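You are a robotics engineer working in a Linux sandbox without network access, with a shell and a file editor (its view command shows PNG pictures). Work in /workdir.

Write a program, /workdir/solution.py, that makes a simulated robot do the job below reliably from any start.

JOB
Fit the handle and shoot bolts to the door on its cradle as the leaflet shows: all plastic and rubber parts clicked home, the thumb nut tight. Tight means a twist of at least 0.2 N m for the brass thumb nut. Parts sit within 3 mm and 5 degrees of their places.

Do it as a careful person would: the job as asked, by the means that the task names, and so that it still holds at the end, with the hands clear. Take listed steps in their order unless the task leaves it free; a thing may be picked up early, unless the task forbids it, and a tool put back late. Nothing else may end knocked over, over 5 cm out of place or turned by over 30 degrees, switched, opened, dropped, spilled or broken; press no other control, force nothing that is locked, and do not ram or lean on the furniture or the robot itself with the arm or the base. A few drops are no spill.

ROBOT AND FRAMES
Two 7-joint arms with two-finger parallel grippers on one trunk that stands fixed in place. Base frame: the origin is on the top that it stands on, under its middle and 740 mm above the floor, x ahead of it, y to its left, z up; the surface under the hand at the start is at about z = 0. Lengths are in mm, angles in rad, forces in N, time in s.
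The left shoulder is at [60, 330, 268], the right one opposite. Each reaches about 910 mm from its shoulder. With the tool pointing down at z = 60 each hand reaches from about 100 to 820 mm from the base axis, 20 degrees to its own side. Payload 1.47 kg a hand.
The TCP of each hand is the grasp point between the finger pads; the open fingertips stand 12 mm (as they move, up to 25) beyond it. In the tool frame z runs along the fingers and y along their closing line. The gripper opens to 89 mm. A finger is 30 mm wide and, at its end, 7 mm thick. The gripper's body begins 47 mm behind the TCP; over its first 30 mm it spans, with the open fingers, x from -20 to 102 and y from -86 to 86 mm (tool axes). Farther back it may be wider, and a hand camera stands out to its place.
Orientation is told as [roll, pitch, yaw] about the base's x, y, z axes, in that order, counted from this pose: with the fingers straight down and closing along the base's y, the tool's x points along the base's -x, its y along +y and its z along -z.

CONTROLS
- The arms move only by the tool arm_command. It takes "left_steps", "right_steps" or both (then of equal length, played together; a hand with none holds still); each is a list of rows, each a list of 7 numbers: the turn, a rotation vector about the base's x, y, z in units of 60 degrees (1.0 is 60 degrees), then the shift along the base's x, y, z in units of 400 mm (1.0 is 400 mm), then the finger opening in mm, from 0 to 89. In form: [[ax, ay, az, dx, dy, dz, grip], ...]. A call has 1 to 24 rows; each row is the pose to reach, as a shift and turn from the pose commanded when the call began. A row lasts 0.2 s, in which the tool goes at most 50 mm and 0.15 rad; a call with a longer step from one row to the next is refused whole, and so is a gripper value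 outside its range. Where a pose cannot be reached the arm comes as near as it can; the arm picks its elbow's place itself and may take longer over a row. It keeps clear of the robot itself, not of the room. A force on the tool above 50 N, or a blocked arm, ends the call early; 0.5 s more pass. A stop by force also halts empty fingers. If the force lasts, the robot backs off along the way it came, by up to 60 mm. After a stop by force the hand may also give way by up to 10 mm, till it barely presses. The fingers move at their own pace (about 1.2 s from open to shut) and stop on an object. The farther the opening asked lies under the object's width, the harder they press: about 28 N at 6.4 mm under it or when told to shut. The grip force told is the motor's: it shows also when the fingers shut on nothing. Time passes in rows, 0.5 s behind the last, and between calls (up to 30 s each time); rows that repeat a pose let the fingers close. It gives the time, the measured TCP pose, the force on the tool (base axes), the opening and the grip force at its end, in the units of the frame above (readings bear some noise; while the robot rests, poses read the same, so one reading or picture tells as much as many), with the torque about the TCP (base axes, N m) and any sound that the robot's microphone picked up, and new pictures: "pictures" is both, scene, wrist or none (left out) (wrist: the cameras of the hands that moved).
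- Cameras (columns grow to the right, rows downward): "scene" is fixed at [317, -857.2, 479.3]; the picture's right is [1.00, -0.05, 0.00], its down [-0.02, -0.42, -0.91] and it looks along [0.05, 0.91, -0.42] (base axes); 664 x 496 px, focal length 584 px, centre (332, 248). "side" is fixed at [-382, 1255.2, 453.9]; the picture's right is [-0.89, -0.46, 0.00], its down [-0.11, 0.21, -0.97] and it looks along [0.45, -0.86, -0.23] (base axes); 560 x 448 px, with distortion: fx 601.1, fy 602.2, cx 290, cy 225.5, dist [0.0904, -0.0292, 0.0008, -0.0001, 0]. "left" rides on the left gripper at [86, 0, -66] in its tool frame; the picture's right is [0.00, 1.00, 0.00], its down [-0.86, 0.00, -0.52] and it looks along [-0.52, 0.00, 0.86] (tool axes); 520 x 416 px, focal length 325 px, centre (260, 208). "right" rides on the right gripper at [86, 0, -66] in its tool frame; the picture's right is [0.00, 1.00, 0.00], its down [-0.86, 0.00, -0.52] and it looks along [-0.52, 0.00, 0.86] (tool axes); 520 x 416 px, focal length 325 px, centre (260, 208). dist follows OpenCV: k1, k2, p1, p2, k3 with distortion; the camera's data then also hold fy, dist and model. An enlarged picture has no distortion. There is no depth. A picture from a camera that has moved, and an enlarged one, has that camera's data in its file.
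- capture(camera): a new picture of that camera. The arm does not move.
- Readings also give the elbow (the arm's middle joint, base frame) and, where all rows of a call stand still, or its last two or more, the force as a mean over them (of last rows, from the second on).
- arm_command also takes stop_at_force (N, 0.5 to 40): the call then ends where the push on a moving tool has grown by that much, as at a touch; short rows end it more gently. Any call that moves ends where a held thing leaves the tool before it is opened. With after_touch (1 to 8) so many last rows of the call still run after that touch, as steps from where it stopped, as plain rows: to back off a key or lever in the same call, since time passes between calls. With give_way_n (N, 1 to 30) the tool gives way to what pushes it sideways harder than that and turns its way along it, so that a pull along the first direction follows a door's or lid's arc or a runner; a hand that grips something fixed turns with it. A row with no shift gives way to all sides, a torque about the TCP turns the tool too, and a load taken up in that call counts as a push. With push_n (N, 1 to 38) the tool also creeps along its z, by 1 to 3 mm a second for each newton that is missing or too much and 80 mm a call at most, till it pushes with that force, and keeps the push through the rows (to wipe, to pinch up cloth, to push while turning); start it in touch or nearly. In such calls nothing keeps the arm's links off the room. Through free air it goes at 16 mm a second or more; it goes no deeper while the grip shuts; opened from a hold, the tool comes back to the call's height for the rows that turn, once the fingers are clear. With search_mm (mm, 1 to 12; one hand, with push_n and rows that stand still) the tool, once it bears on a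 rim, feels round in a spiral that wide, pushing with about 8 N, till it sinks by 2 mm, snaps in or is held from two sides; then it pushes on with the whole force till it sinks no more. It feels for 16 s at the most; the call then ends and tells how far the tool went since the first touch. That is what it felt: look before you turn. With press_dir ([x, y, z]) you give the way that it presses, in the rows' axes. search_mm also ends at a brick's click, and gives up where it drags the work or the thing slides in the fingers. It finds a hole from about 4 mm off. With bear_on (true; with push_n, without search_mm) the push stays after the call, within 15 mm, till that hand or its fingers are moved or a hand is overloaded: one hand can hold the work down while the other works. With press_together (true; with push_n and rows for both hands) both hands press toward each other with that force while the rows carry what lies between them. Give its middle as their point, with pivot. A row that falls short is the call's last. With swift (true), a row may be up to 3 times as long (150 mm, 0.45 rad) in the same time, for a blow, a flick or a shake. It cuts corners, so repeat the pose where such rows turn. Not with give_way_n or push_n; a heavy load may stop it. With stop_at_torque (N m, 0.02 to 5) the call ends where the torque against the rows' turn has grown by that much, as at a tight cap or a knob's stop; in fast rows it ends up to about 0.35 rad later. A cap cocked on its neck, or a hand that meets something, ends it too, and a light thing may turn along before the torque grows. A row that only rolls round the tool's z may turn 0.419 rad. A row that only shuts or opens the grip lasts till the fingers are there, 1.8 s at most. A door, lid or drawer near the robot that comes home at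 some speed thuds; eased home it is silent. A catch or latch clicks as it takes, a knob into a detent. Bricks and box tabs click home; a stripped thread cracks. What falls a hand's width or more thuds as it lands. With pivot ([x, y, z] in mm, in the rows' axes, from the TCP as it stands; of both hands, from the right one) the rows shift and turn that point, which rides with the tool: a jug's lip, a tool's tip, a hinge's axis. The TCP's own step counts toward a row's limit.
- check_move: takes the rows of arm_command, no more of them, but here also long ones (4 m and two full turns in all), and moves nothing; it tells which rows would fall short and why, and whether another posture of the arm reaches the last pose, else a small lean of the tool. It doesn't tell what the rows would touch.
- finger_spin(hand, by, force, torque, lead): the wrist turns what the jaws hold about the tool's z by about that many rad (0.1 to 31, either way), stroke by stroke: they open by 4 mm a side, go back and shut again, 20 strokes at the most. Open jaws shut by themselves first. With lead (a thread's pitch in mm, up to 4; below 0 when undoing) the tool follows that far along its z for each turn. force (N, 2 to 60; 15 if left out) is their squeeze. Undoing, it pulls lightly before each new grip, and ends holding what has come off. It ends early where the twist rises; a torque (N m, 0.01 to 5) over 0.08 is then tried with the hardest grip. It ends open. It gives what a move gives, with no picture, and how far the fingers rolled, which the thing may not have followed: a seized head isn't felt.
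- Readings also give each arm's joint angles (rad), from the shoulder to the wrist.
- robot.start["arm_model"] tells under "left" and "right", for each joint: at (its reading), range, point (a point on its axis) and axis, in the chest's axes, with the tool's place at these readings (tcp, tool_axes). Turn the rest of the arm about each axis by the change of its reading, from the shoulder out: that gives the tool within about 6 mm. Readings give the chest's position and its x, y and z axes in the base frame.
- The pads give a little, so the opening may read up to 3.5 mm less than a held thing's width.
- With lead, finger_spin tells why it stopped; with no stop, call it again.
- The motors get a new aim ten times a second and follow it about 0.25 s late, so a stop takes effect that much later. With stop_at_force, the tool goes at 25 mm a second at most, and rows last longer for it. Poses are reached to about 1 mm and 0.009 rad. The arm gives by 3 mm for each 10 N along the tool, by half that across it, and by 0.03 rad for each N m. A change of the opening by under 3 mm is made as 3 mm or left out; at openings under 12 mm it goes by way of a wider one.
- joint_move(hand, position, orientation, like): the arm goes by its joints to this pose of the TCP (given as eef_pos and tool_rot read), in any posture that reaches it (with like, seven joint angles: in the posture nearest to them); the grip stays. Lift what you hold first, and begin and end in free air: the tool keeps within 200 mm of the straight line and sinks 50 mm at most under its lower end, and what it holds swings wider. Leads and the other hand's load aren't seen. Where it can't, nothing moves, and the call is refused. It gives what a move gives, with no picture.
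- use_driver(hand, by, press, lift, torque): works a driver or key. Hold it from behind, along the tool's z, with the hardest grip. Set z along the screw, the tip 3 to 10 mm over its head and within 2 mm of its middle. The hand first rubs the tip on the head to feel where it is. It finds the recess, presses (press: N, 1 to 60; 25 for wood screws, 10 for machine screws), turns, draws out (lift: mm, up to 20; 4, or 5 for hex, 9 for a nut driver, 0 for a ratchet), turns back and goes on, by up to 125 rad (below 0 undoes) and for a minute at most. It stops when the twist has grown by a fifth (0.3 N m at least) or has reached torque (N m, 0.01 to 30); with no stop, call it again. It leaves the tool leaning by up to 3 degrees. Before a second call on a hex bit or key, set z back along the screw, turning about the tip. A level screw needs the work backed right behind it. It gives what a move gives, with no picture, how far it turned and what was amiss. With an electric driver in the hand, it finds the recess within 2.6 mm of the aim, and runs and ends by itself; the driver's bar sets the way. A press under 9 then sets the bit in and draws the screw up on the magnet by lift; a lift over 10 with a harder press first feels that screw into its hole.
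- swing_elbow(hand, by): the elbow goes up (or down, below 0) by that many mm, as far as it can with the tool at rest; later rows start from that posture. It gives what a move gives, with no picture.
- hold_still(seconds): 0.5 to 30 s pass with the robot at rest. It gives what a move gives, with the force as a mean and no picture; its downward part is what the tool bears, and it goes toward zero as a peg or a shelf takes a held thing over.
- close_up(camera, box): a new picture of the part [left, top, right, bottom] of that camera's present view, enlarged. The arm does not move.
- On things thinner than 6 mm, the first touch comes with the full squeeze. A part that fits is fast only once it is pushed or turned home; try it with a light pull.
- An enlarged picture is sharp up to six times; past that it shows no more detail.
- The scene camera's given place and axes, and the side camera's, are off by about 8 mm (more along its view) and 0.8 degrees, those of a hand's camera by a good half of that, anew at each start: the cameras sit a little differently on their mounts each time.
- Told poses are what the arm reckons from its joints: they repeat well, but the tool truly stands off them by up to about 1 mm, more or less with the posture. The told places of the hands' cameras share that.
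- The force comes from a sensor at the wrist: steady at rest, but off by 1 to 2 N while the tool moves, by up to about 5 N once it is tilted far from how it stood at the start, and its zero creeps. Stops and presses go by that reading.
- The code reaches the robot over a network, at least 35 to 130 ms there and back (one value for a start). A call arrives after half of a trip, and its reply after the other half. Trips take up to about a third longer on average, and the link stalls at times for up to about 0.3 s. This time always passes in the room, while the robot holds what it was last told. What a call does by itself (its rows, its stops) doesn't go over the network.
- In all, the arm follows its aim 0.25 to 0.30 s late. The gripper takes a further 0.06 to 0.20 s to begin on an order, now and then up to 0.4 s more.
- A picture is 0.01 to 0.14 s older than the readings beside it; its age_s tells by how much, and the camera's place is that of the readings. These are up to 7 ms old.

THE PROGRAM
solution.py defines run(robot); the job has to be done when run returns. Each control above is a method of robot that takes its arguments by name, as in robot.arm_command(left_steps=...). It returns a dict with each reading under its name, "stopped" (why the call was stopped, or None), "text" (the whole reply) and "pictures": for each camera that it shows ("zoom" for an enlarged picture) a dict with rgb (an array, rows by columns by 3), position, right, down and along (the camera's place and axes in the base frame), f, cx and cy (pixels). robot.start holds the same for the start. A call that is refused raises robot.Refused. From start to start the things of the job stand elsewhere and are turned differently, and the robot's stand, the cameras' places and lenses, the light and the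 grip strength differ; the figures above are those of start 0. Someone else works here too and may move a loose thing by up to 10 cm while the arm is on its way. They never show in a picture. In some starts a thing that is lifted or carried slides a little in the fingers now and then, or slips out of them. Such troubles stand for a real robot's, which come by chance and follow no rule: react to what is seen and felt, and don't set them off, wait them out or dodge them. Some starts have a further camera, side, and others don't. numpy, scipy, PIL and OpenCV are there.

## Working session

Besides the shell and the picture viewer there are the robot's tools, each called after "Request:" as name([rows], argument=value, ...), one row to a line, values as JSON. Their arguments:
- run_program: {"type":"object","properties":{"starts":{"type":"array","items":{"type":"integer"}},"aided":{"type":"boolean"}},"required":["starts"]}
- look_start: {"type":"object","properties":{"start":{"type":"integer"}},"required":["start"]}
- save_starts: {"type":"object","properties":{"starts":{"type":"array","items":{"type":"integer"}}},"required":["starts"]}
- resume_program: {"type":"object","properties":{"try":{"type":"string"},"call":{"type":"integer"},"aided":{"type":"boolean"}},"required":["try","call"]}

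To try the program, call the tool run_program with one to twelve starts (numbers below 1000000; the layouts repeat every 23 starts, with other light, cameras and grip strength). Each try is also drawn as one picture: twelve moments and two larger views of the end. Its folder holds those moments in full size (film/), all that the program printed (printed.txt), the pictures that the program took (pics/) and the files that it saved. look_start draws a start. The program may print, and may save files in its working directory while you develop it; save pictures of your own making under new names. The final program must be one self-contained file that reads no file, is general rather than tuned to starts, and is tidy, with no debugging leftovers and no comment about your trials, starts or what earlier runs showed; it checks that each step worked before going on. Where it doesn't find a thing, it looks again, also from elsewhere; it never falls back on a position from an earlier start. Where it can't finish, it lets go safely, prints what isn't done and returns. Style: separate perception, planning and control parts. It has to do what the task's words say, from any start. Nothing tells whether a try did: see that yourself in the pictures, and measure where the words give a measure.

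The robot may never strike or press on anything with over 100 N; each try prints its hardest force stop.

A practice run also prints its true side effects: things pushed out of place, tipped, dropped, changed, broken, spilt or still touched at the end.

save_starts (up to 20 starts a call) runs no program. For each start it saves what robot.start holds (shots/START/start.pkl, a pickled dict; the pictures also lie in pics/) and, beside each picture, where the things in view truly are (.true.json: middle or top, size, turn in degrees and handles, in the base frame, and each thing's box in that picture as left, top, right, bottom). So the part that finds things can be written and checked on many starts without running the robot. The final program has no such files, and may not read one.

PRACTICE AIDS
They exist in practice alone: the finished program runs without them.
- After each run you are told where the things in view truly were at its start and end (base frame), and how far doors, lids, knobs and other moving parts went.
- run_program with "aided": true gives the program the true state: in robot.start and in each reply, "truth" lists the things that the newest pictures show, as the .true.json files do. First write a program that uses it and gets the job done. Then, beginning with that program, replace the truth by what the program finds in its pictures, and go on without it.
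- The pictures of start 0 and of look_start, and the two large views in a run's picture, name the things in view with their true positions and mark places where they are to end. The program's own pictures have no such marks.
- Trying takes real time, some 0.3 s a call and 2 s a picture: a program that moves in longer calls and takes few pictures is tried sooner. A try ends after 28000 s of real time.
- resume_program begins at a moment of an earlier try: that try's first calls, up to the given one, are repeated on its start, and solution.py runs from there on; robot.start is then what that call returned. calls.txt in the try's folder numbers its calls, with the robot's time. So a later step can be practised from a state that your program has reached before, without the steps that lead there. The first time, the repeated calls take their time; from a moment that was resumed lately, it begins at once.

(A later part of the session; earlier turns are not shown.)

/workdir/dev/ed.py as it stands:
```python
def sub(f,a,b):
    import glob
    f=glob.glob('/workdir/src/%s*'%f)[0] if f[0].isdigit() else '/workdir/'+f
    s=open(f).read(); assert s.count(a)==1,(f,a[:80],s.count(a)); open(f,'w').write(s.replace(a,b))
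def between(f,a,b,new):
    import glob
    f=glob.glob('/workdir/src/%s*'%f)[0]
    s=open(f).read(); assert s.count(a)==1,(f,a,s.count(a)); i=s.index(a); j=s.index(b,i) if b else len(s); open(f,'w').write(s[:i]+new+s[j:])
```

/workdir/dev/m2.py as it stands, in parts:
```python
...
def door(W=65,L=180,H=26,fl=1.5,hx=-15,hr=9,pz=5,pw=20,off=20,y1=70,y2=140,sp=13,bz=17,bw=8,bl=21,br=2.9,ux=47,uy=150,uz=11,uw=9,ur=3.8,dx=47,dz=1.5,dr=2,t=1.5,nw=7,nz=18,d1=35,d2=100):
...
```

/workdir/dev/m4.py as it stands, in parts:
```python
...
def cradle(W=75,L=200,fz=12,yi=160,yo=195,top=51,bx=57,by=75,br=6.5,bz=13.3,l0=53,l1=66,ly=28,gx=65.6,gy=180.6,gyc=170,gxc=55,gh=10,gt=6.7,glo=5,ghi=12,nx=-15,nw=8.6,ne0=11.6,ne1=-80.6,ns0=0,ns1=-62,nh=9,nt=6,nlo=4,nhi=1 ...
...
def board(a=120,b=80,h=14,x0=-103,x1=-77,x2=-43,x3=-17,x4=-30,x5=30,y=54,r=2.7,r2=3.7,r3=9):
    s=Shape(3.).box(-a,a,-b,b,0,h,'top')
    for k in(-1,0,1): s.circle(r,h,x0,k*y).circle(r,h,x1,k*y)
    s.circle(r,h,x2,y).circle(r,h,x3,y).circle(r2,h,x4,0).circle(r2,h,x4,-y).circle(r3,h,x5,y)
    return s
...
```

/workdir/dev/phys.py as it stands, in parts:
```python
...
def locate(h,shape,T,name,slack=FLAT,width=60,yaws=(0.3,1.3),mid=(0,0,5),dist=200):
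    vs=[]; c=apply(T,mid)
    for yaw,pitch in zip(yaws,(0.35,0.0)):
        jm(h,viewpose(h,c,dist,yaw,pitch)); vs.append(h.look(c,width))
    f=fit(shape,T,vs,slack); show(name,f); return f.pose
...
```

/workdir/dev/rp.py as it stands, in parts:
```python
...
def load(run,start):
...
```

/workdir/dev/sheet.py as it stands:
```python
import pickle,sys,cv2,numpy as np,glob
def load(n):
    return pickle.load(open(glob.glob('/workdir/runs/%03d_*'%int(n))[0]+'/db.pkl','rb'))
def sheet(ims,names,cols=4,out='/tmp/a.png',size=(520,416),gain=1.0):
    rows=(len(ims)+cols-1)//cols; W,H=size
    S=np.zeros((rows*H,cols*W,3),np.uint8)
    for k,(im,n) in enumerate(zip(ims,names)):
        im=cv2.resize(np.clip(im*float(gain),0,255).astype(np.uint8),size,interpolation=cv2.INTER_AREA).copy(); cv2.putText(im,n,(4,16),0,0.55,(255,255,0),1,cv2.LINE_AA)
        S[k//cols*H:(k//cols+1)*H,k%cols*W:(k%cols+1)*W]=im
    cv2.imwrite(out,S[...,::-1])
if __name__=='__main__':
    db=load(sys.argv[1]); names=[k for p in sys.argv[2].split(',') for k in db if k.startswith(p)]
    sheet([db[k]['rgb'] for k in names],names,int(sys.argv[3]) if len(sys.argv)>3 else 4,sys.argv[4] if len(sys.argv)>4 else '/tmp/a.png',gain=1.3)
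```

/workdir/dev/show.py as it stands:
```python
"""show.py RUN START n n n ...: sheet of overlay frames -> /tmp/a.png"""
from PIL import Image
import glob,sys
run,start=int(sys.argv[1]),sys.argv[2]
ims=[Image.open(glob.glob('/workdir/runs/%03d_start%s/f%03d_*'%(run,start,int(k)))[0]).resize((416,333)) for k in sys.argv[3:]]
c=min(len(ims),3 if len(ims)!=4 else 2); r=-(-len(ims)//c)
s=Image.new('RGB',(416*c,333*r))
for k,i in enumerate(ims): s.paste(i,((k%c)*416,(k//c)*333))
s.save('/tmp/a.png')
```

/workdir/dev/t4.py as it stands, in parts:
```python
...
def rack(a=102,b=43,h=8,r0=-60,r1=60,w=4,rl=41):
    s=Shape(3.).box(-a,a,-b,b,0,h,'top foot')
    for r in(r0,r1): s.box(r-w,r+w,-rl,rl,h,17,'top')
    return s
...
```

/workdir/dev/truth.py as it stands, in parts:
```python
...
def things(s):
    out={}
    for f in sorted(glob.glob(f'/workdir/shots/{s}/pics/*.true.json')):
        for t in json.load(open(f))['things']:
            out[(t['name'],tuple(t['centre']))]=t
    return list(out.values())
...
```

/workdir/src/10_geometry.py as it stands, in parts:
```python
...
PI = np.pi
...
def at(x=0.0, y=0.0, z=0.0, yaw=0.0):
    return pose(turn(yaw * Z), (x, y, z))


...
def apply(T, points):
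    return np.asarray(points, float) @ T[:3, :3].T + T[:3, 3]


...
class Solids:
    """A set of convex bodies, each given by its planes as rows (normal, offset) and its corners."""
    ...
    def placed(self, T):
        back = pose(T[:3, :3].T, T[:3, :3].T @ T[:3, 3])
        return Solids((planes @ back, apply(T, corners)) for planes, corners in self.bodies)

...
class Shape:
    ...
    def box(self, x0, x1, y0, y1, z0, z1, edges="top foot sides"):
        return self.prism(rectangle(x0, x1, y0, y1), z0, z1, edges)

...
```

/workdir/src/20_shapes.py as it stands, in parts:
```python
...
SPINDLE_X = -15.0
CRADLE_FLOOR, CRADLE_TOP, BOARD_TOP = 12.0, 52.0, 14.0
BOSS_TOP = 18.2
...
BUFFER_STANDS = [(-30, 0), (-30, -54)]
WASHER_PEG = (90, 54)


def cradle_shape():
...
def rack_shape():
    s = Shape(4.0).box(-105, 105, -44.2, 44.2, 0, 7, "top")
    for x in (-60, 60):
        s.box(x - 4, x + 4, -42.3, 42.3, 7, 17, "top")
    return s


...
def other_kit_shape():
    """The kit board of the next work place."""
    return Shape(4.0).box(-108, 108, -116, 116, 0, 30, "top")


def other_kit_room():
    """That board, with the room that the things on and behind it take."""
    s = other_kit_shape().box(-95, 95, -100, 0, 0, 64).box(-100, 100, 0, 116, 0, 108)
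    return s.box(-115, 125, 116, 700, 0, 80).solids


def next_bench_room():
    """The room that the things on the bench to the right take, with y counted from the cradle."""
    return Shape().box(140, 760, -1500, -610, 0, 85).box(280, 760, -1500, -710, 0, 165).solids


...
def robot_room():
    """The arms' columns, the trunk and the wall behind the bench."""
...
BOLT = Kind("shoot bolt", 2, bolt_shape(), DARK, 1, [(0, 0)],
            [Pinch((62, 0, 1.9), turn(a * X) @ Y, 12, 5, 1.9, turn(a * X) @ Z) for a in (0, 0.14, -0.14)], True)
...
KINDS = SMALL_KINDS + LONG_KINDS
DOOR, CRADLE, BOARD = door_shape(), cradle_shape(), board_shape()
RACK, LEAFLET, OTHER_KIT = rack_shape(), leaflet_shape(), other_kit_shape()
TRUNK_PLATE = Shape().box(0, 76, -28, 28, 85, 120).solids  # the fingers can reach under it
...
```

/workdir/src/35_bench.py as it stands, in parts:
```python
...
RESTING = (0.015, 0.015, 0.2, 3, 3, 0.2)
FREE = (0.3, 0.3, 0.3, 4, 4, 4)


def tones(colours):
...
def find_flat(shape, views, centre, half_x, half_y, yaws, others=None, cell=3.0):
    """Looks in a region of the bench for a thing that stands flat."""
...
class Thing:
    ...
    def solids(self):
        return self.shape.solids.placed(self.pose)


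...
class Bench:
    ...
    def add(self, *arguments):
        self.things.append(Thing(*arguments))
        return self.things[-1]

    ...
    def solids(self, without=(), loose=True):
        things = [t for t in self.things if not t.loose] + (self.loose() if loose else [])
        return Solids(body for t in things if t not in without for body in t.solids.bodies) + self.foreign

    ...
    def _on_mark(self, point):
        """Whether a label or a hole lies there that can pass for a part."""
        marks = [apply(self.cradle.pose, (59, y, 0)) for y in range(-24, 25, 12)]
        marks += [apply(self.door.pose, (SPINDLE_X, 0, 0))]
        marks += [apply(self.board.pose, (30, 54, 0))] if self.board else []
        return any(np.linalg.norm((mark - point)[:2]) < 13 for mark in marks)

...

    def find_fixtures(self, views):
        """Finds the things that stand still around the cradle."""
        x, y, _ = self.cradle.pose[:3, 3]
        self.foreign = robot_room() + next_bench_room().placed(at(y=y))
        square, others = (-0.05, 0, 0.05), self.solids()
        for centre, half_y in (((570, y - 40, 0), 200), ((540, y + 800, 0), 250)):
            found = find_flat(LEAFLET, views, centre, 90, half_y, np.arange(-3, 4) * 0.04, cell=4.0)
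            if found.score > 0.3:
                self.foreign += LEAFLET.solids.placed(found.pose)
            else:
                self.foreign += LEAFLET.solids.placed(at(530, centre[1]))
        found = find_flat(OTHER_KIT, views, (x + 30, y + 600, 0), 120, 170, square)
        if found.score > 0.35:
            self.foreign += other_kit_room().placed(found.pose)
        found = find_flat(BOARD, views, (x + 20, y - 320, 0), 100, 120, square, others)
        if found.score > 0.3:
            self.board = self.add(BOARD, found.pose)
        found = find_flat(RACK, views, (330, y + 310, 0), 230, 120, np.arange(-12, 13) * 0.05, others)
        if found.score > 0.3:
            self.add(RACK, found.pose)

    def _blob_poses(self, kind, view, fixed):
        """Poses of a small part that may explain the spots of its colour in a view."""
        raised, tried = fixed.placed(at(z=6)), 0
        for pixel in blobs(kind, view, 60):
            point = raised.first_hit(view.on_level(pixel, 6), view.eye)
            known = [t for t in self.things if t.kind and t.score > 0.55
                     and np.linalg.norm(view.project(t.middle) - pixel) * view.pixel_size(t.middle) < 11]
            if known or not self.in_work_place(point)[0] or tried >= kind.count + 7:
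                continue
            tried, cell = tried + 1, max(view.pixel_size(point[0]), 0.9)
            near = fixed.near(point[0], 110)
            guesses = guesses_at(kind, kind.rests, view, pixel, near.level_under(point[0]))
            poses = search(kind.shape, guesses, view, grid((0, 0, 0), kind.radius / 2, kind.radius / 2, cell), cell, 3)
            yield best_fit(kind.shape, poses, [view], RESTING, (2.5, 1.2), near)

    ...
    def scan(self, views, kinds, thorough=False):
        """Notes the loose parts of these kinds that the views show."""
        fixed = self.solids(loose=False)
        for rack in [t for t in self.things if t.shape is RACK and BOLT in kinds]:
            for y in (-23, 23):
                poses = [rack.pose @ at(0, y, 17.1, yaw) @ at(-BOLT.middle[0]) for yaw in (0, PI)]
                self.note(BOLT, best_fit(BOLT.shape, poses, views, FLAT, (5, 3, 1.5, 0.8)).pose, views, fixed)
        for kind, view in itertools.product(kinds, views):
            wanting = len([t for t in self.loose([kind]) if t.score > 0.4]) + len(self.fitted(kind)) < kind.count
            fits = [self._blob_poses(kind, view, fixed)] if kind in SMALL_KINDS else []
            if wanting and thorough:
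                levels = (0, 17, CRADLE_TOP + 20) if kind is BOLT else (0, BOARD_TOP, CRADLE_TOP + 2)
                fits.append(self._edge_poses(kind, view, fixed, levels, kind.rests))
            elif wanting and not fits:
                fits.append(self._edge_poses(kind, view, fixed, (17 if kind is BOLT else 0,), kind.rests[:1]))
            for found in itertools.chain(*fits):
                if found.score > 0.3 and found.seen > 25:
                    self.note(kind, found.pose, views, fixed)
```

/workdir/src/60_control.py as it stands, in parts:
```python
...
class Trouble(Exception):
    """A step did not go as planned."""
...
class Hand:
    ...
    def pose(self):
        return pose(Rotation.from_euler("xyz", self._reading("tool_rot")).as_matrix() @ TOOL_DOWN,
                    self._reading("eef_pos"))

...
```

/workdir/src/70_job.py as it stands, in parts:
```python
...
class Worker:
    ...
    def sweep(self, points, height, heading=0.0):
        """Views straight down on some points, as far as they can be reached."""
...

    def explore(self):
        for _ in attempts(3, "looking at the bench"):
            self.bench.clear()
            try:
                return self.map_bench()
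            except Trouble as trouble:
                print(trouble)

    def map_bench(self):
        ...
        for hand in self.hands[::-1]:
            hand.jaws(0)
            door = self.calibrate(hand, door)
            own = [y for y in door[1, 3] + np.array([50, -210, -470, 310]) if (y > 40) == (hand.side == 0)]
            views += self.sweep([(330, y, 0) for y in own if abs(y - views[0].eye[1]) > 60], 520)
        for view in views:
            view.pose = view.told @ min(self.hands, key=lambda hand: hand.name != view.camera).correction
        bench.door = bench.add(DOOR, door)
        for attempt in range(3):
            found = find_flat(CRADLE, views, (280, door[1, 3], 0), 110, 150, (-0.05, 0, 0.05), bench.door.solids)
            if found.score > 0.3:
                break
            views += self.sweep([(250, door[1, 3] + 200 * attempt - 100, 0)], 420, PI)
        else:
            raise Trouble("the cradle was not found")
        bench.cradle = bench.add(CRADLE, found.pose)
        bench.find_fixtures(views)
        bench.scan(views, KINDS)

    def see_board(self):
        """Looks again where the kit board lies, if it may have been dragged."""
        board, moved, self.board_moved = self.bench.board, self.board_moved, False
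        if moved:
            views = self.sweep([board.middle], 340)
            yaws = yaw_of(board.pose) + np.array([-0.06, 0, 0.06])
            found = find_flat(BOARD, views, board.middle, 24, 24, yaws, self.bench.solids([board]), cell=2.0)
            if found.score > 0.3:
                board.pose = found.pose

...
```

```bash
cd /workdir && for s in 0 10; do echo == $s; python dev/v.py 38 $s 150 9999 0 | grep -v "^#[0-9]\|journey\|placement" | cut -c1-170; done
```

```text
== 0
170 FORCED slip 0.5 [0]
175 the door slipped or met something on its way
193   < see_door [398.4 113.6 33.1 y0.1 t29.0] 8.8s
240   < see_door [444.5 110.5 -0.4 y0.4 t0.4] 1.0s
295   < see_door [273.9 124.9 52.5 y0.1 t0.4] 1.0s
295 RESULT ok (0.5, [0])
334   < see_door [444.7 109.5 -0.2 y0.9 t0.4] 1.0s
356 FORCED slip 0.98 [1]
362 the door slipped or met something on its way
374   < see_door [275.1 125.2 52.0 y0.2 t0.4] 1.0s
374 RESULT ok (0.98, [1])
415   < see_door [445.0 109.7 0.2 y0.7 t1.4] 1.0s
436 FORCED slip 0.3 [1]
442 the door slipped or met something on its way
456   < see_door [395.5 112.3 33.9 y0.1 t29.8] 8.8s
503   < see_door [445.4 110.2 -0.4 y0.9 t0.4] 1.0s
557   < see_door [273.7 124.8 52.4 y0.1 t0.2] 1.0s
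557 RESULT ok (0.3, [1])
596   < see_door [443.9 108.9 -0.1 y0.9 t0.4] 0.9s
618 FORCED slip 0.85 [0, 1]
620 the door slipped or met something on its way
635   < see_door [338.8 123.3 61.5 y5.8 t6.8] 8.5s
681   < see_door [444.1 109.7 0.1 y1.0 t0.7] 1.0s
767   < see_door [274.3 125.1 52.3 y0.1 t0.1] 1.0s
767 RESULT ok (0.85, [0, 1])
== 10
155   < lower False 0.0s
190   < inspect False 1.4s
195   < see_door [450.9 -332.3 0.1 y0.7 t0.4] 0.9s
228 FORCED slip 0.7 [0]
234 the door slipped or met something on its way
248   < see_door [329.2 -361.4 62.8 y0.1 t2.2] 8.3s
303   < see_door [450.4 -332.5 0.4 y1.0 t0.3] 1.0s
367   < see_door [274.9 -373.8 51.8 y-0.1 t0.1] 1.0s
367 RESULT ok (0.7, [0])
420   < see_door [450.5 -331.8 -0.2 y0.6 t0.2] 0.9s
450 the door slipped or met something on its way
463   < see_door [449.9 -330.4 0.2 y0.7 t0.4] 1.0s
511 FORCED slip 0.1 [1]
519 the door slipped or met something on its way
528   < see_door [434.2 -334.6 0.2 y0.8 t0.4] 0.9s
590   < see_door [275.1 -373.4 51.8 y0.3 t0.4] 0.9s
590 RESULT ok (0.1, [1])
614 RESULT the fingers don't hold the door as they should
```

```bash
cd /workdir && python dev/v.py 37 31 569 600 2 | cut -c1-200 | grep  "^#"; python dev/v.py 37 31 685 694 2 | cut -c1-200 | grep  "^#";  python dev/v.py 37 31 750 765 2 | cut -c1-200 | grep  "^#"; python dev/show.py 37 31 141 145 155 165
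```

```text
#410 t574.9 joint  r 357.5,-193.5,162.4 -0.042,-0.108,-2.852 F0.6,-0.2,0.6 g21.2/0
#411 t576.5 joint  r 165.1,-43.8,84.0 0.003,-0.178,-2.62 F-0.2,-0.4,0.8 g21.2/0
#412 t577.7 arm_c  r 165.6,-43.1,84.3 0.002,-0.18,-2.62 F0.1,0.0,0.7 g29.9/0
#414 t581.0 arm_c {saf: 5} r 166.6,-44.5,34.0 0.004,-0.18,-2.62 F0.4,-0.2,1.8 g30.4/0 STOP 12 (right hand): F
#415 t581.9 arm_c  r 166.7,-45.1,63.7 0.002,-0.178,-2.62 F0.3,0.1,0.5 g29.9/0
#416 t583.2 joint  r 247.8,-92.6,113.1 -0.007,0.25,-2.616 F0.1,-0.3,0.8 g29.9/0
#418 t585.7 joint  r 268.1,-107.3,111.7 -0.002,-0.049,2.095 F0.3,0.3,0.7 g29.9/0
#424 t590.1 joint  r 163.4,-41.2,112.9 0.005,0.251,-2.873 F0.6,-0.3,0.9 g29.9/0
#426 t592.4 joint  r 179.2,-62.0,111.2 -0.002,-0.047,1.827 F0.4,-0.2,0.5 g29.9/0
#428 t596.3 joint  r 168.0,-38.5,83.4 0.0,-0.173,2.882 F0.4,-0.2,0.6 g29.9/0
#430 t599.4 arm_c {saf: 5} r 167.3,-38.4,35.3 0.002,-0.182,2.88 F0.4,0.4,1.8 g30.4/0 STOP 11 (right hand): F
#482 t685.4 joint  r 181.2,-55.8,111.3 -0.002,-0.047,0.791 F0.3,0.1,0.9 g29.9/0
#484 t689.8 joint  r 199.0,-43.8,84.0 0.0,-0.177,-0.784 F0.1,0.3,0.9 g29.9/0
#486 t693.0 arm_c {saf: 5} r 199.3,-44.3,32.7 0.0,-0.176,-0.782 F0.1,0.3,1.3 g29.9/0 STOP 11 (right hand): F
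#487 t693.8 arm_c  r 199.0,-45.4,63.1 0.002,-0.176,-0.782 F0.4,0.2,0.8 g29.9/0
#520 t750.1 arm_c  l 263.8,-102.1,65.8 0.0,0.756,2.873 F0.9,2.1,-0.7 g28.1/0
#521 t751.0 arm_c  l 263.7,-101.6,96.7 0.0,0.756,2.873 F1.0,2.3,-0.3 g28.1/0
#522 t753.0 joint  l 186.0,-37.9,113.0 -0.004,0.253,2.878 F0.8,0.7,-0.2 g28.1/0
#524 t755.3 joint  l 200.6,-18.7,111.4 0.002,-0.049,-1.832 F0.1,-0.1,-0.2 g28.1/0
#526 t759.6 joint  l 474.9,187.7,181.8 0.018,-0.035,-1.665 F0.1,0.2,-0.1 g28.1/0
#527 t762.1 joint  l 487.0,550.4,251.7 0.016,-0.012,-1.496 F0.2,-0.1,-0.2 g28.1/0
#528 t765.0 joint  l 171.1,823.8,329.7 0.003,-0.002,-1.311 F0.2,-0.3,-0.2 g28.1/0
```

View /tmp/a.png

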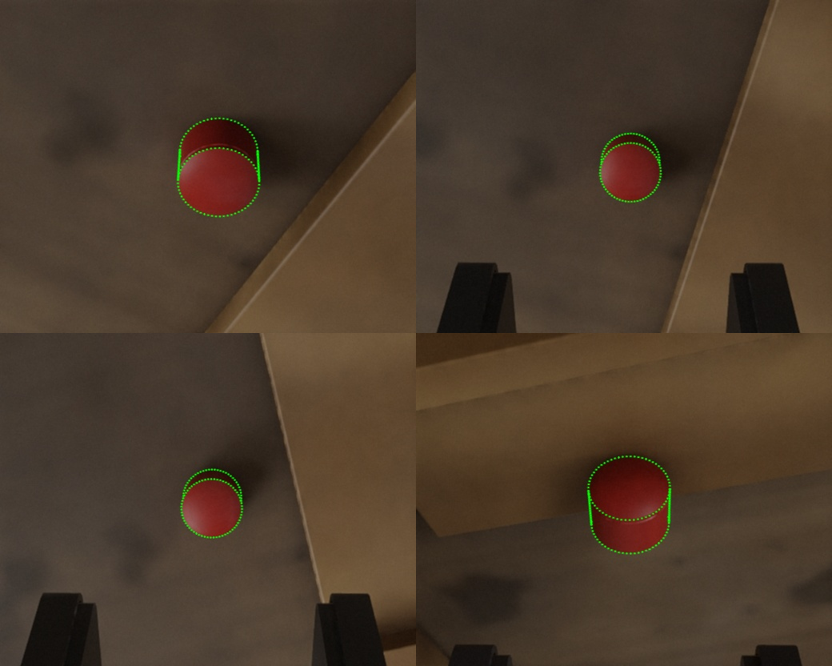

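```bash
cd /workdir && python dev/v.py 37 31 60 130 1 | cut -c1-600 | grep -v "^#" | head -40; sed -n 74,130p src/20_shapes.py
```

```text
  > find_door Fit([447.7 -411.6 -12.7 y2.5 t0.5] s0.78 n469) f022
  > find_door Fit([439.3 -399.7 0.8 y5.3 t0.5] s0.27 n750) f023
  > find_door Fit([446.5 -411.5 -13.4 y2.1 t0.2] s0.68 n466) f024
  > find_door Fit([443.7 -400.6 0.4 y2.2 t0.2] s0.47 n467) f025
  > find_door Fit([452.2 -408.8 -13.6 y2.6 t0.6] s0.79 n607) f026
  > fit Fit([447.7 -406.4 -0.5 y2.9 t0.1] s0.79 n437) f027
  > fit Fit([448.3 -407.4 -0.1 y2.8 t0.1] s0.78 n346) f028
  > fit Fit([447.8 -406.4 -0.4 y2.8 t0.0] s0.74 n442) f029
  > fit Fit([448.3 -406.6 -0.4 y2.9 t0.0] s0.78 n606) f030
  > fit Fit([447.6 -406.6 -0.4 y2.8 t0.0] s0.79 n437) f031
  > fit Fit([448.1 -407.4 0.0 y2.7 t0.1] s0.80 n345) f032
  > fit Fit([447.6 -406.5 -0.3 y2.7 t0.0] s0.75 n443) f033
  > fit Fit([448.2 -406.6 -0.2 y2.8 t0.0] s0.79 n606) f034
  > fit Fit([447.6 -406.7 -0.3 y2.7 t0.0] s0.79 n439) f035
  > fit Fit([448.0 -407.4 0.1 y2.7 t0.1] s0.80 n349) f036
  > fit Fit([447.5 -406.6 -0.3 y2.7 t0.0] s0.75 n445) f037
  > fit Fit([448.1 -406.7 -0.1 y2.7 t0.0] s0.79 n606) f038
  > fit Fit([447.5 -406.8 -0.3 y2.7 t0.0] s0.79 n439) f039
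  > fit Fit([448.0 -407.4 0.1 y2.7 t0.1] s0.80 n350) f040
  > fit Fit([447.5 -406.7 -0.2 y2.6 t0.0] s0.75 n446) f041
  > fit Fit([448.1 -406.7 -0.0 y2.7 t0.0] s0.79 n606) f042
80   mount [-0.21  0.59 -0.12] [ -3.03   3.29 -13.42] [447.7 -406.9 0.0 y2.6 t0.0] spread 0.54
80   < calibrate [447.7 -406.9 0.0 y2.6 t0.0] 2.2s
  > best_fit Fit([275.4 -375.5 -0.0 y-0.3 t0.0] s0.47 n2512) f043 f044
  > best_fit Fit([551.5 -368.8 0.0 y1.1 t0.0] s0.61 n149) f045 f046
  > best_fit Fit([449.3 260.6 -0.0 y-7.7 t0.0] s0.16 n56) f047 f048
  > best_fit Fit([316.6 174.8 0.1 y-0.2 t0.0] s0.61 n201) f049 f050
  > best_fit Fit([319.5 -690.6 0.0 y-0.2 t0.0] s0.59 n908) f051 f052
  > best_fit Fit([188.9 -109.7 -0.0 y-2.8 t0.0] s0.28 n474) f053 f054
  scan 16.4s: crank 0.77 [427,-26,8] t0; guide 0.71 [520,-705,7] t90; guide 0.64 [429,-821,7] t90; guide 0.40 [154,-853,7] t90; guide 0.42 [71,-750,7] t90; clip 0.81 [251,-407,18] t0; clip 0.78 [231,-345,18] t0; thumb nut 0.54 [379,-707,20] t0; ?bush 0.18 [631,-32,11] t53; bush 0.27 [662,-101,11] t53; ?bush 0.18 [335,-360,25] t90; ?bush 0.20 [334,-389,25] t90; washer 0.44 [556,-170,3] t0; buffer 0.68 [120,-455,8] t90; buffer 0.65 [161,-586,8] t90; ?buffer 0.26 [721,-963,8] t90; handle 0.42 [638,-66,43] t0
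80 done: look at the bench
80 == clear_cradle
  scan 1.7s: crank 0.77 [427,-26,8] t0; guide 0.71 [520,-705,7] t90; guide 0.64 [429,-821,7] t90; guide 0.40 [154,-853,7] t90; guide 0.42 [71,-750,7] t90; clip 0.81 [251,-407,18] t0; clip 0.78 [231,-345,18] t0; thumb nut 0.54 [379,-707,20] t0; ?bush 0.18 [631,-32,11] t53; bush 0.27 [662,-101,11] t53; ?bush 0.18 [335,-360,25] t90; ?bush 0.20 [334,-389,25] t90; washer 0.44 [556,-170,3] t0; buffer 0.68 [120,-455,8] t90; buffer 0.65 [161,-586,8] t90; ?buffer 0.26 [721,-963,8] t90; handle 0.42 [638,-66,43] t0
116 == inspect clip@[250.6 -407.1 12.0 y0.0 t0.1]
  > pose_from_one Fit([253.1 -405.6 12.0 y-0.0 t0.3] s0.88 n96) f055 share (0.91) misfit 2.9
  < journey (2.27 Grip(r [252.3 -406.7 42.6 y-120.1 t155.1] w14/30 room1.8 hold[-0.0, 12.1, 7.4]) Grip(r [257.3 -88.3 31.6 y-15.0 t155.0] w14/23 room2.9 hold[-0.0, 12.1, 7.4] -> [256.0 -88.0 1.0 y-105.0 t0.0])) 1.1s
  > fit Fit([252.6 -405.9 12.0 y150.0 t0.4] s0.85 n95) f056 share (0.92) misfit 0.6
def rack_shape():
    s = Shape(4.0).box(-105, 105, -44.2, 44.2, 0, 7, "top")
    for x in (-60, 60):
        s.box(x - 4, x + 4, -42.3, 42.3, 7, 17, "top")
    return s


def leaflet_shape():
    face = Shape(6.0).outline(rectangle(0, 297, -210, 210), 0)
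    stand = Shape().prism([(0, 0), (200, 0), (148.5, 257.2)], -210, 210, "")
    return Shape().join(face, pose(turn(-PI / 3 * Y))).join(stand, pose(np.c_[X, Z, -Y]))


def other_kit_shape():
    """The kit board of the next work place."""
    return Shape(4.0).box(-108, 108, -116, 116, 0, 30, "top")


def other_kit_room():
    """That board, with the room that the things on and behind it take."""
    s = other_kit_shape().box(-95, 95, -100, 0, 0, 64).box(-100, 100, 0, 116, 0, 108)
    return s.box(-115, 125, 116, 700, 0, 80).solids


def next_bench_room():
    """The room that the things on the bench to the right take, with y counted from the cradle."""
    return Shape().box(140, 760, -1500, -610, 0, 85).box(280, 760, -1500, -710, 0, 165).solids


def unexplored_room():
    """The room that things may take on a bench not yet seen."""
    return Shape().box(-150, 900, -1250, 1250, 0, 165).box(520, 900, -1250, 1250, 0, 265).solids


def robot_room():
    """The arms' columns, the trunk and the wall behind the bench."""
    s = Shape().cylinder(48, 0, 110).box(-120, 0, -28, 28, 0, 120).box(752, 940, -1250, 1250, 0, 900)
    s.box(-150, 14, -22, 22, 0, 250).box(-200, -22, -22, 22, 0, 620)
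    for y in (-330, 330):
        s.cylinder(66, 0, 16, 60, y).cylinder(50, 16, 300, 60, y).box(-60, 60, y - 30, y + 30, 0, 70)
    return s.solids


def handle_shape():
    s = Shape(2.0).box(-11.9, 79.8, -8.9, 8.9, 0, 9.5).cylinder(8, 9.5, 37, edges="sides")
    s.spacing = 1.3
    s.cylinder(17.1, 37, 39.7, edges="top").cylinder(6, 39.7, 52, edges="foot sides")
    s.box(-4, 4, -4, 4, 52, 68, "top sides").cylinder(3, 68, 85, edges="sides")
    return s.cone(3, 85, 2, 86, edges="top")


def bush_shape():
    s = Shape(1.0).cylinder(13, 0.3, 7.7).circle(6.25, 7.7)
    return s.cylinder(9, -5, 0.3, edges="foot sides").circle(6.25, -5)


def crank_shape():
```

```bash
cd /workdir && for d in runs/02[7-9]* runs/03[0-7]*; do [ -f $d/out.txt ] && echo $(basename $d) $(awk '/done: look at the bench/{exit} /^  > best_fit/{print $8}' $d/out.txt | head -6 | tr '\n' ' ') ; done | column -c 200; python dev/show.py 37 31 53 54
```

```text
bash: column: command not found
```

View /tmp/a.png

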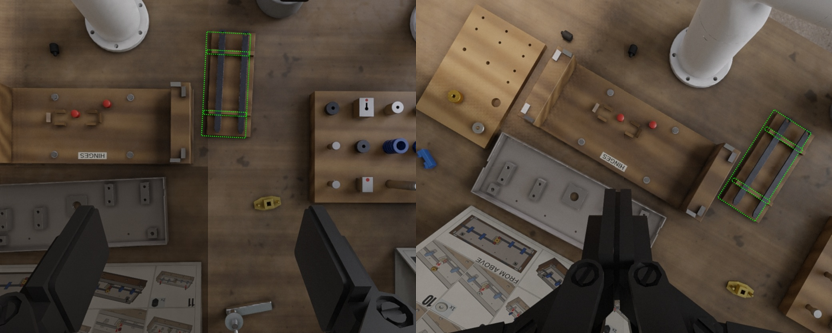

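```bash
cd /workdir && for d in runs/02[7-9]* runs/03[0-7]*; do [ -f $d/out.txt ] && echo $(basename $d|sed s/_start/:/) $(awk '/done: look at the bench/{exit} /^  > best_fit/{match($0,/ s[01]\.[0-9]+/); print substr($0,RSTART+3,3)}' $d/out.txt | head -7 | tr '\n' ' ') ; done | paste - - -; sed -n '/^def bolt_shape/,/^def /p' src/20_shapes.py; sed -n 140,267p src/10_geometry.py | grep -n "def \|\"\"\""
```

```text
027:1 .53 .70 .98 .87 .59 .44	027:4 .57 .76 .20 .79 .60 .69	028:10 .55 .70 .28 .85 .60 .69
028:2 .50 .52 .10 .84 .60 .41	028:6 .51 .73 .13 .84 .58 .51	028:7 .55 .67 .34 .80 .69 .52
029:12 .51 .49 .12 .74 .55 .73	029:13 .59 .78 .35 .57 .66 .72	029:15 .48 .52 .06 .89 .63 .66
029:6 .54 .70 .10 .84 .54 .54	030:16 .43 .53 .19 .78 .48 .65	030:17 .50 .51 .05 .81 .58 .55
030:3 .46 .54 .10 .70 .52 .50	030:5 .46 .51 .25 .61 .44 .54	030:6 .42 .64 .14 .82 .58 .54
030:8 .69 .80 .11 .77 .79 .73	031:11	031:14 .51 .60 .05 .77 .50 .67
031:18 .63 .88 .27 .73 .68 .66	031:19 .57 .59 .16 .61 .63 .74	031:23 .55 .57 .04 .91 .60 .60
031:9 .59 .61 .98 .60 .78 .56	032:9 .59 .61 .98 .60 .78 .56	033:11 .45 .53 .99 .80 .52 .56
033:24 .61 .64 .98 .88 .66 .67	033:25 .52 .54 .13 .83 .54 .48	033:27 .63 .82 .18 .80 .69 .76
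033:29 .47 .56 .14 .66 .48 .62	033:32 .70 .74 .99 .62 .82 .72	034:1 .52 .71 .98 .87 .62 .44
034:2 .60 .63 .08 .71 .77 .40	035:0 .48 .58 .05 .66 .61 .66	035:4 .55 .73 .21 .78 .48 .66
036:0 .51 .65 .04 .71 .60 .62	036:4 .57 .91 .20 .74 .59 .37	037:26 .54 .53 .07 .84 .64 .45
037:28 .45 .57 .22 .60 .58 .58	037:29 .51 .61 .17 .63 .53 .73	037:30 .50 .50 .28 .61 .54 .50
037:31 .47 .61 .16 .61 .59 .28	037:33 .45 .68 .93 .67 .45 .65	
def bolt_shape():
    s = Shape(3.0).prism([(-7, -6), (188, -6), (196, -3), (196, 3), (188, 6), (-7, 6)], 0, 3.8)
    s.spacing = 0.6
    return s.circle(3.35, 3.8).circle(3.35, 0)


def clip_shape():
4:    def _spans(self, points, eye, margin):
5:        """Where the line from each point (0) to the eye (1) enters and leaves each body."""
14:    def hide(self, points, eye, margin=0.0):
15:        """Which points cannot be seen from the eye; the margin swells the bodies."""
21:    def first_hit(self, points, eye):
22:        """What the eye meets first on its way to each point."""
30:    """A thing's convex bodies, and points along the edges that it shows in a picture."""
32:    def __init__(self, spacing=2.0):
38:    def _add(self, points, tangents):
43:    def _body(self, sides, foot, z0, top, z1):
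47:    def _fractions(self, length):
51:    def line(self, a, b):
56:    def outline(self, polygon, z):
61:    def circle(self, r, z, x=0.0, y=0.0):
66:    def prism(self, polygon, z0, z1, edges="top foot sides"):
67:        """A convex polygon, anticlockwise, raised from z0 to z1."""
81:    def box(self, x0, x1, y0, y1, z0, z1, edges="top foot sides"):
84:    def cone(self, r0, z0, r1, z1, x=0.0, y=0.0, edges="top foot sides", facets=20):
101:    def cylinder(self, r, z0, z1, x=0.0, y=0.0, edges="top foot sides", facets=20):
104:    def join(self, other, T):
105:        """Adds a shape without round walls at pose T."""
109:    def edges(self, eye):
110:        """Edge points and tangents, with the contours of round walls as seen from the eye."""
124:def rectangle(x0, x1, y0, y1):
```

```bash
cd /workdir && cat dev/truth.py; cat > dev/e43.py <<'EOF'
from ed import *
sub('20','''def leaflet_shape():''','''def stocked_rack_shape():
    """The rack with the shoot bolts on it."""
    s = rack_shape()
    for y in RACK_ROWS:
        s.box(-101.5, 101.5, y - 6, y + 6, RACK_TOP, RACK_TOP + 3.8, "top")
    return s


def leaflet_shape():''')
sub('20','42.3, 42.3, 7, 17, "top")','42.3, 42.3, 7, RACK_TOP, "top")')
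sub('20','CRADLE_FLOOR, CRADLE_TOP, BOARD_TOP = 12.0, 52.0, 14.0','CRADLE_FLOOR, CRADLE_TOP, BOARD_TOP, RACK_TOP = 12.0, 52.0, 14.0, 17.0')
sub('20','WASHER_PEG = (90, 54)\n','WASHER_PEG = (90, 54)\nRACK_ROWS = (-23, 23)\n')
sub('20','RACK, LEAFLET, OTHER_KIT = rack_shape(), leaflet_shape(), other_kit_shape()','RACK, STOCKED_RACK, LEAFLET, OTHER_KIT = rack_shape(), stocked_rack_shape(), leaflet_shape(), other_kit_shape()')
sub('35','''            for y in (-23, 23):
                poses = [rack.pose @ at(0, y, 17.1, yaw)''','''            for y in RACK_ROWS:
                poses = [rack.pose @ at(0, y, RACK_TOP, yaw)''')
sub('35','levels = (0, 17, CRADLE_TOP + 20)','levels = (0, RACK_TOP, CRADLE_TOP + 20)')
sub('35','(17 if kind is BOLT else 0,)','(RACK_TOP if kind is BOLT else 0,)')
between('35','    def find_fixtures(self, views):','    def _blob_poses(','''    def find_neighbours(self, views):
        """Finds the things around the cradle that are not part of the job."""
        x, y, _ = self.cradle.pose[:3, 3]
        self.foreign = robot_room() + next_bench_room().placed(at(y=y))
        for centre, half_y in (((570, y - 40, 0), 200), ((540, y + 800, 0), 250)):
            found = find_flat(LEAFLET, views, centre, 90, half_y, np.arange(-3, 4) * 0.04, cell=4.0)
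            self.foreign += LEAFLET.solids.placed(found.pose if found.score > 0.3 else at(530, centre[1]))
        found = find_flat(OTHER_KIT, views, (x + 30, y + 600, 0), 120, 170, SQUARE)
        if found.score > 0.35:
            self.foreign += other_kit_room().placed(found.pose)

''')
sub('35','FREE = (0.3, 0.3, 0.3, 4, 4, 4)\n','FREE = (0.3, 0.3, 0.3, 4, 4, 4)\nSQUARE = (-0.05, 0, 0.05)\n')
between('70','''        for attempt in range(3):
            found = find_flat(CRADLE''','''    def see_board(self):''','''        bench.cradle = bench.add(CRADLE, self.locate(CRADLE, views, (280, door[1, 3], 0), 110, 150, SQUARE))
        bench.find_neighbours(views)
        x, y, _ = bench.cradle.pose[:3, 3]
        bench.board = bench.add(BOARD, self.locate(BOARD, views, (x + 20, y - 320, 0), 100, 120, SQUARE))
        bench.add(RACK, self.locate(STOCKED_RACK, views, (330, y + 310, 0), 230, 120, np.arange(-12, 13) * 0.05))
        bench.scan(views, KINDS)

''')
sub('70','''    def explore(self):''','''    def locate(self, shape, views, centre, half_x, half_y, yaws):
        """The pose of a thing that stands flat in a region. Where some views leave doubt, more are added to them."""
        others = Solids(body for thing in self.bench.things for body in thing.solids.bodies)
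        found = find_flat(shape, views, centre, half_x, half_y, yaws, others)
        for heading, aside in ((PI, 0), (PI / 2, 100), (-PI / 2, -100)):
            if found.score < 0.4:
                views += self.sweep([centre + aside * X], 440, heading)
                found = find_flat(shape, views, centre, half_x, half_y, yaws, others)
        if found.score < 0.25:
            raise Trouble("the cradle, the kit board or the bolt rest was not found")
        return found.pose

    def explore(self):''')
EOF
cd dev && PYTHONPATH=. python e43.py; grep -n "bench.board\|self.board" ../src/*.py | grep -v "= bench.add"
```

```text
import json,glob,pickle,numpy as np
def things(s):
    out={}
    for f in sorted(glob.glob(f'/workdir/shots/{s}/pics/*.true.json')):
        for t in json.load(open(f))['things']:
            out[(t['name'],tuple(t['centre']))]=t
    return list(out.values())
if __name__=='__main__':
    by={}
    for s in range(20):
        d=pickle.load(open(f'/workdir/shots/{s}/start.pkl','rb'))
        T=things(s)
        print(s,len(T),'L',d['left_eef_pos'],d['left_tool_rot'],'R',d['right_eef_pos'],d['right_tool_rot'],list(d['pictures']),d['pictures']['scene']['position'],d['pictures']['left']['f'],d['pictures']['left']['rgb'].shape, d['chest position'])
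        for t in T: by.setdefault(t['name'],[]).append((s,t))
    for n,l in by.items():
        print(n,set(tuple(t['size']) for s,t in l), set(k for s,t in l for k in t))
        print('   ',' '.join(f"{s}:({t['centre'][0]:.0f},{t['centre'][1]:.0f},{t['centre'][2]:.0f} y{t['yaw']:.0f} t{t['tilt']})" for s,t in l))
../src/35_bench.py:222:        self.door = self.cradle = self.board = None
../src/35_bench.py:268:        marks += [apply(self.board.pose, (30, 54, 0))] if self.board else []
../src/45_planner.py:239:        places = {GUIDE: GUIDE_STANDS, BUFFER: BUFFER_STANDS}.get(kind, []) if self.bench.board else []
../src/45_planner.py:240:        poses = [self.bench.board.pose @ at(x, y, BOARD_TOP) for x, y in places]
../src/45_planner.py:242:        return [Berth(T, 4.0, 2.0, self.bench.board) for T in free]
../src/70_job.py:21:        self.board_moved = False
../src/70_job.py:144:        board, moved, self.board_moved = self.bench.board, self.board_moved, False
../src/70_job.py:313:        self.board_moved |= anchor is self.bench.board
../src/70_job.py:314:        steady = anchor is not self.bench.board and part.kind not in (WASHER, HANDLE)
```

```bash
cd /workdir/dev && cat > e44.py <<'EOF'
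from ed import *
sub('35',"marks += [apply(self.board.pose, (30, 54, 0))] if self.board else []\n","")
sub('35',"""        marks += [apply(self.door.pose, (SPINDLE_X, 0, 0))]
        ""","""        marks += [apply(self.door.pose, (SPINDLE_X, 0, 0)), apply(self.board.pose, (30, 54, 0))]
""")
sub('45',".get(kind, []) if self.bench.board else []",".get(kind, [])")
EOF
PYTHONPATH=. python e44.py; sed -n '/def _on_mark/,/def note/p' ../src/35_bench.py; cat > /tmp/t2.py <<'EOF'
import sys; sys.path.insert(0,'/workdir/dev')
import lib,rp,time,numpy as np,truth,io,contextlib
from lib import *
class Done(BaseException): pass
for run,start in [tuple(map(int,a.split(':'))) for a in sys.argv[1:]]:
    ns,go=rp.load(run,start); got=[]
    def ff(self,views): got.append((self,views)); raise Done
    ns['Bench'].find_fixtures=ff
    try:
        with contextlib.redirect_stdout(io.StringIO()): go()
    except Done: pass
    b,views=got[0]; x,y,_=b.cradle.pose[:3,3]
    others=Solids(body for t in b.things for body in t.solids.bodies)
    bolts=np.array([t['centre'] for t in truth.things(start%23) if t['name']=='shoot bolt'])
    out=[]
    for shape in (RACK,STOCKED_RACK):
        f=find_flat(shape,views,(330,y+310,0),230,120,np.arange(-12,13)*0.05,others)
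        out.append('%.2f %s'%(f.score,(f.pose[:2,3]-bolts.mean(axis=0)[:2]).round(1)))
    print(run,start,len(bolts),*out,flush=True)
EOF
(python /tmp/t2.py 37:31 36:4 34:2 34:1 37:26 37:30 33:25 > /tmp/o1 2>&1 &  python /tmp/t2.py 30:3 30:5 30:16 31:9 29:12 28:7 33:11 > /tmp/o2 2>&1; wait); cat /tmp/o1 /tmp/o2
```

```text
    def _on_mark(self, point):
        """Whether a label or a hole lies there that can pass for a part."""
        marks = [apply(self.cradle.pose, (59, y, 0)) for y in range(-24, 25, 12)]
        marks += [apply(self.door.pose, (SPINDLE_X, 0, 0)), apply(self.board.pose, (30, 54, 0))]
        return any(np.linalg.norm((mark - point)[:2]) < 13 for mark in marks)

    def note(self, kind, T, views, others):
37 31 2 0.28 [ 1.4 -9.7] 0.56 [-0.4 -0.8]
36 4 2 0.37 [-0.9 -6.2] 0.70 [-1.8  1.2]
34 2 2 0.40 [ -1.3 -10.1] 0.72 [-1.1 -0.5]
34 1 2 0.44 [-0.8  1.7] 0.48 [-0.2 -0.2]
37 26 2 0.45 [ 8.8 -3. ] 0.72 [ 0.7 -1.8]
37 30 2 0.50 [-0.1  0.8] 0.60 [-2.4  0.1]
33 25 2 0.48 [ -0.1 -17.1] 0.79 [ 0.3 -0.3]
30 3 2 0.50 [-1.4  1.2] 0.53 [-1.6  0.4]
30 5 2 0.54 [-4.4 -0.6] 0.60 [-4.3 -0.6]
30 16 2 0.65 [-1.4  0.9] 0.65 [-1.4  0.7]
31 9 2 0.56 [-0.6  1.1] 0.58 [-0.7  0.2]
29 12 2 0.73 [-0.4 -1. ] 0.74 [-0.4 -1.2]
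28 7 2 0.52 [-1.9  1.1] 0.57 [-1.9  1. ]
33 11 2 0.56 [1.1 1.5] 0.65 [1.2 1.3]
```

```bash
cd /workdir && python dev/v.py 38 10 440 463 2 | cut -c1-250 | grep "^#"; python dev/v.py 38 10 600 620 2 | cut -c1-250 
```

```text
#284 t440.1 arm_c  l 449.8,-152.6,41.8 0.0,-0.005,-3.134 F-1.1,-0.6,-2.9 g2.0/25 r 453.2,-510.6,41.9 0.002,0.002,0.007 F0.8,1.1,-2.8 g2.0/25
#285 t441.9 arm_c  l 448.5,-152.1,130.0 0.0,-0.005,-3.129 F-0.2,0.8,-4.5 g6.8/28 r 453.0,-510.8,132.3 0.0,0.003,0.01 F0.0,0.0,-0.6 g0.0/23 STOP 5 (right hand): the held thing left the tool
#286 t447.0 arm_c {saf: 6} l 448.3,-151.9,31.3 0.007,-0.005,-3.131 F-0.2,-0.1,-0.9 g2.0/24 STOP 21 (left hand): F
#287 t449.1 arm_c  l 447.3,-151.2,30.2 -0.002,-0.002,-3.131 F-0.4,0.3,-0.3 g17.9/0 r 453.0,-510.8,132.2 0.0,0.003,0.01 F-0.1,0.3,-0.4 g17.9/0
#288 t450.3 arm_c  l 447.2,-151.3,100.8 -0.002,-0.002,-3.131 F-0.3,0.1,0.0 g17.9/0 r 452.4,-510.3,201.8 0.0,0.005,0.01 F-0.1,0.2,-0.3 g17.9/0
#289 t451.9 arm_c  l 447.6,-151.6,269.8 0.0,-0.005,-3.131 F-0.1,0.3,-1.0 g17.9/0
#290 t454.4 joint  l 638.7,255.5,306.3 0.0,-0.002,-2.152 F0.2,0.3,0.0 g17.9/0
#291 t456.1 joint  l 516.5,631.6,335.0 0.0,-0.001,-1.242 F-0.2,0.5,0.5 g17.9/0
#292 t458.5 joint  l 170.5,824.9,359.9 -0.002,0.0,-0.262 F-0.3,0.1,0.3 g17.9/0
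#293 t460.1 arm_c  l 169.3,824.9,331.1 -0.002,0.0,-0.262 F-0.1,0.1,0.0 g17.9/0
#294 t462.9 joint  r 472.3,-295.6,418.3 0.0,0.548,1.049 F-0.2,0.3,-0.1 g17.9/0
#380 t600.1 joint  l 580.1,135.3,234.4 0.002,0.004,-2.206 F0.1,0.0,0.3 g17.9/0
#381 t601.8 joint  l 273.7,-194.7,171.5 0.0,0.001,-3.136 F0.3,0.3,-0.4 g17.9/0
#382 t602.8 arm_c  l 275.4,-193.7,141.9 -0.003,0.002,-3.138 F-0.2,0.0,-0.5 g17.9/0
#383 t603.6 arm_c  l 275.3,-193.7,142.3 -0.003,0.002,-3.138 F-0.1,-0.1,-0.5 g17.9/0 r 275.9,-552.4,142.1 -0.002,0.0,0.005 F0.0,0.5,-0.7 g17.9/0
  > fit Fit([275.5 -373.0 52.0 y0.3 t0.0] s0.86 n256) f126
  > fit Fit([275.8 -373.7 52.0 y0.3 t0.0] s0.80 n267) f127
#386 t607.2 arm_c {saf: 6} l 275.1,-193.5,82.3 0.003,-0.002,3.136 F-0.2,0.1,0.0 g17.9/0 r 277.1,-552.7,81.9 0.002,0.002,-0.003 F-0.1,0.4,-0.3 g17.9/0
#387 t608.4 arm_c  l 274.9,-194.9,82.0 0.007,-0.002,3.14 F0.6,-3.9,-0.2 g2.0/25 r 277.0,-553.2,81.8 -0.002,0.0,0.0 F-0.4,-2.1,0.6 g2.0/24
#388 t609.2 arm_c  l 274.4,-193.1,93.1 0.001,-0.003,3.14 F0.3,-0.6,-2.9 g2.0/25 r 276.7,-551.5,92.6 0.003,0.003,0.0 F-1.0,1.3,-3.4 g2.0/24
#389 t610.2 arm_c  l 274.8,-194.5,141.5 -0.009,-0.005,3.138 F-0.8,-1.9,-5.4 g2.3/26 r 277.4,-554.8,143.4 -0.002,-0.002,-0.001 F0.2,2.1,-2.1 g6.0/1
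#390 t610.9 arm_c {saf: 6} l 274.9,-194.9,139.1 0.0,-0.004,3.14 F-0.2,-0.6,-4.6 g4.4/26 r 276.8,-554.8,140.0 -0.002,-0.002,-0.001 F-0.2,0.2,-0.1 g0.0/23 STOP 1 (right hand): the held thing left the tool
#391 t612.1 arm_c  l 275.2,-195.3,139.0 0.0,-0.004,3.14 F-0.3,0.0,-0.1 g17.9/0 r 276.8,-554.8,139.9 -0.002,0.0,-0.001 F-0.2,0.2,-0.1 g17.9/0
#392 t613.5 arm_c  l 274.6,-194.5,209.3 0.0,-0.004,3.138 F0.0,0.4,-0.5 g17.9/0 r 276.6,-554.2,210.6 -0.002,-0.002,-0.001 F-0.3,0.1,-0.6 g17.9/0
614 RESULT the fingers don't hold the door as they should
```

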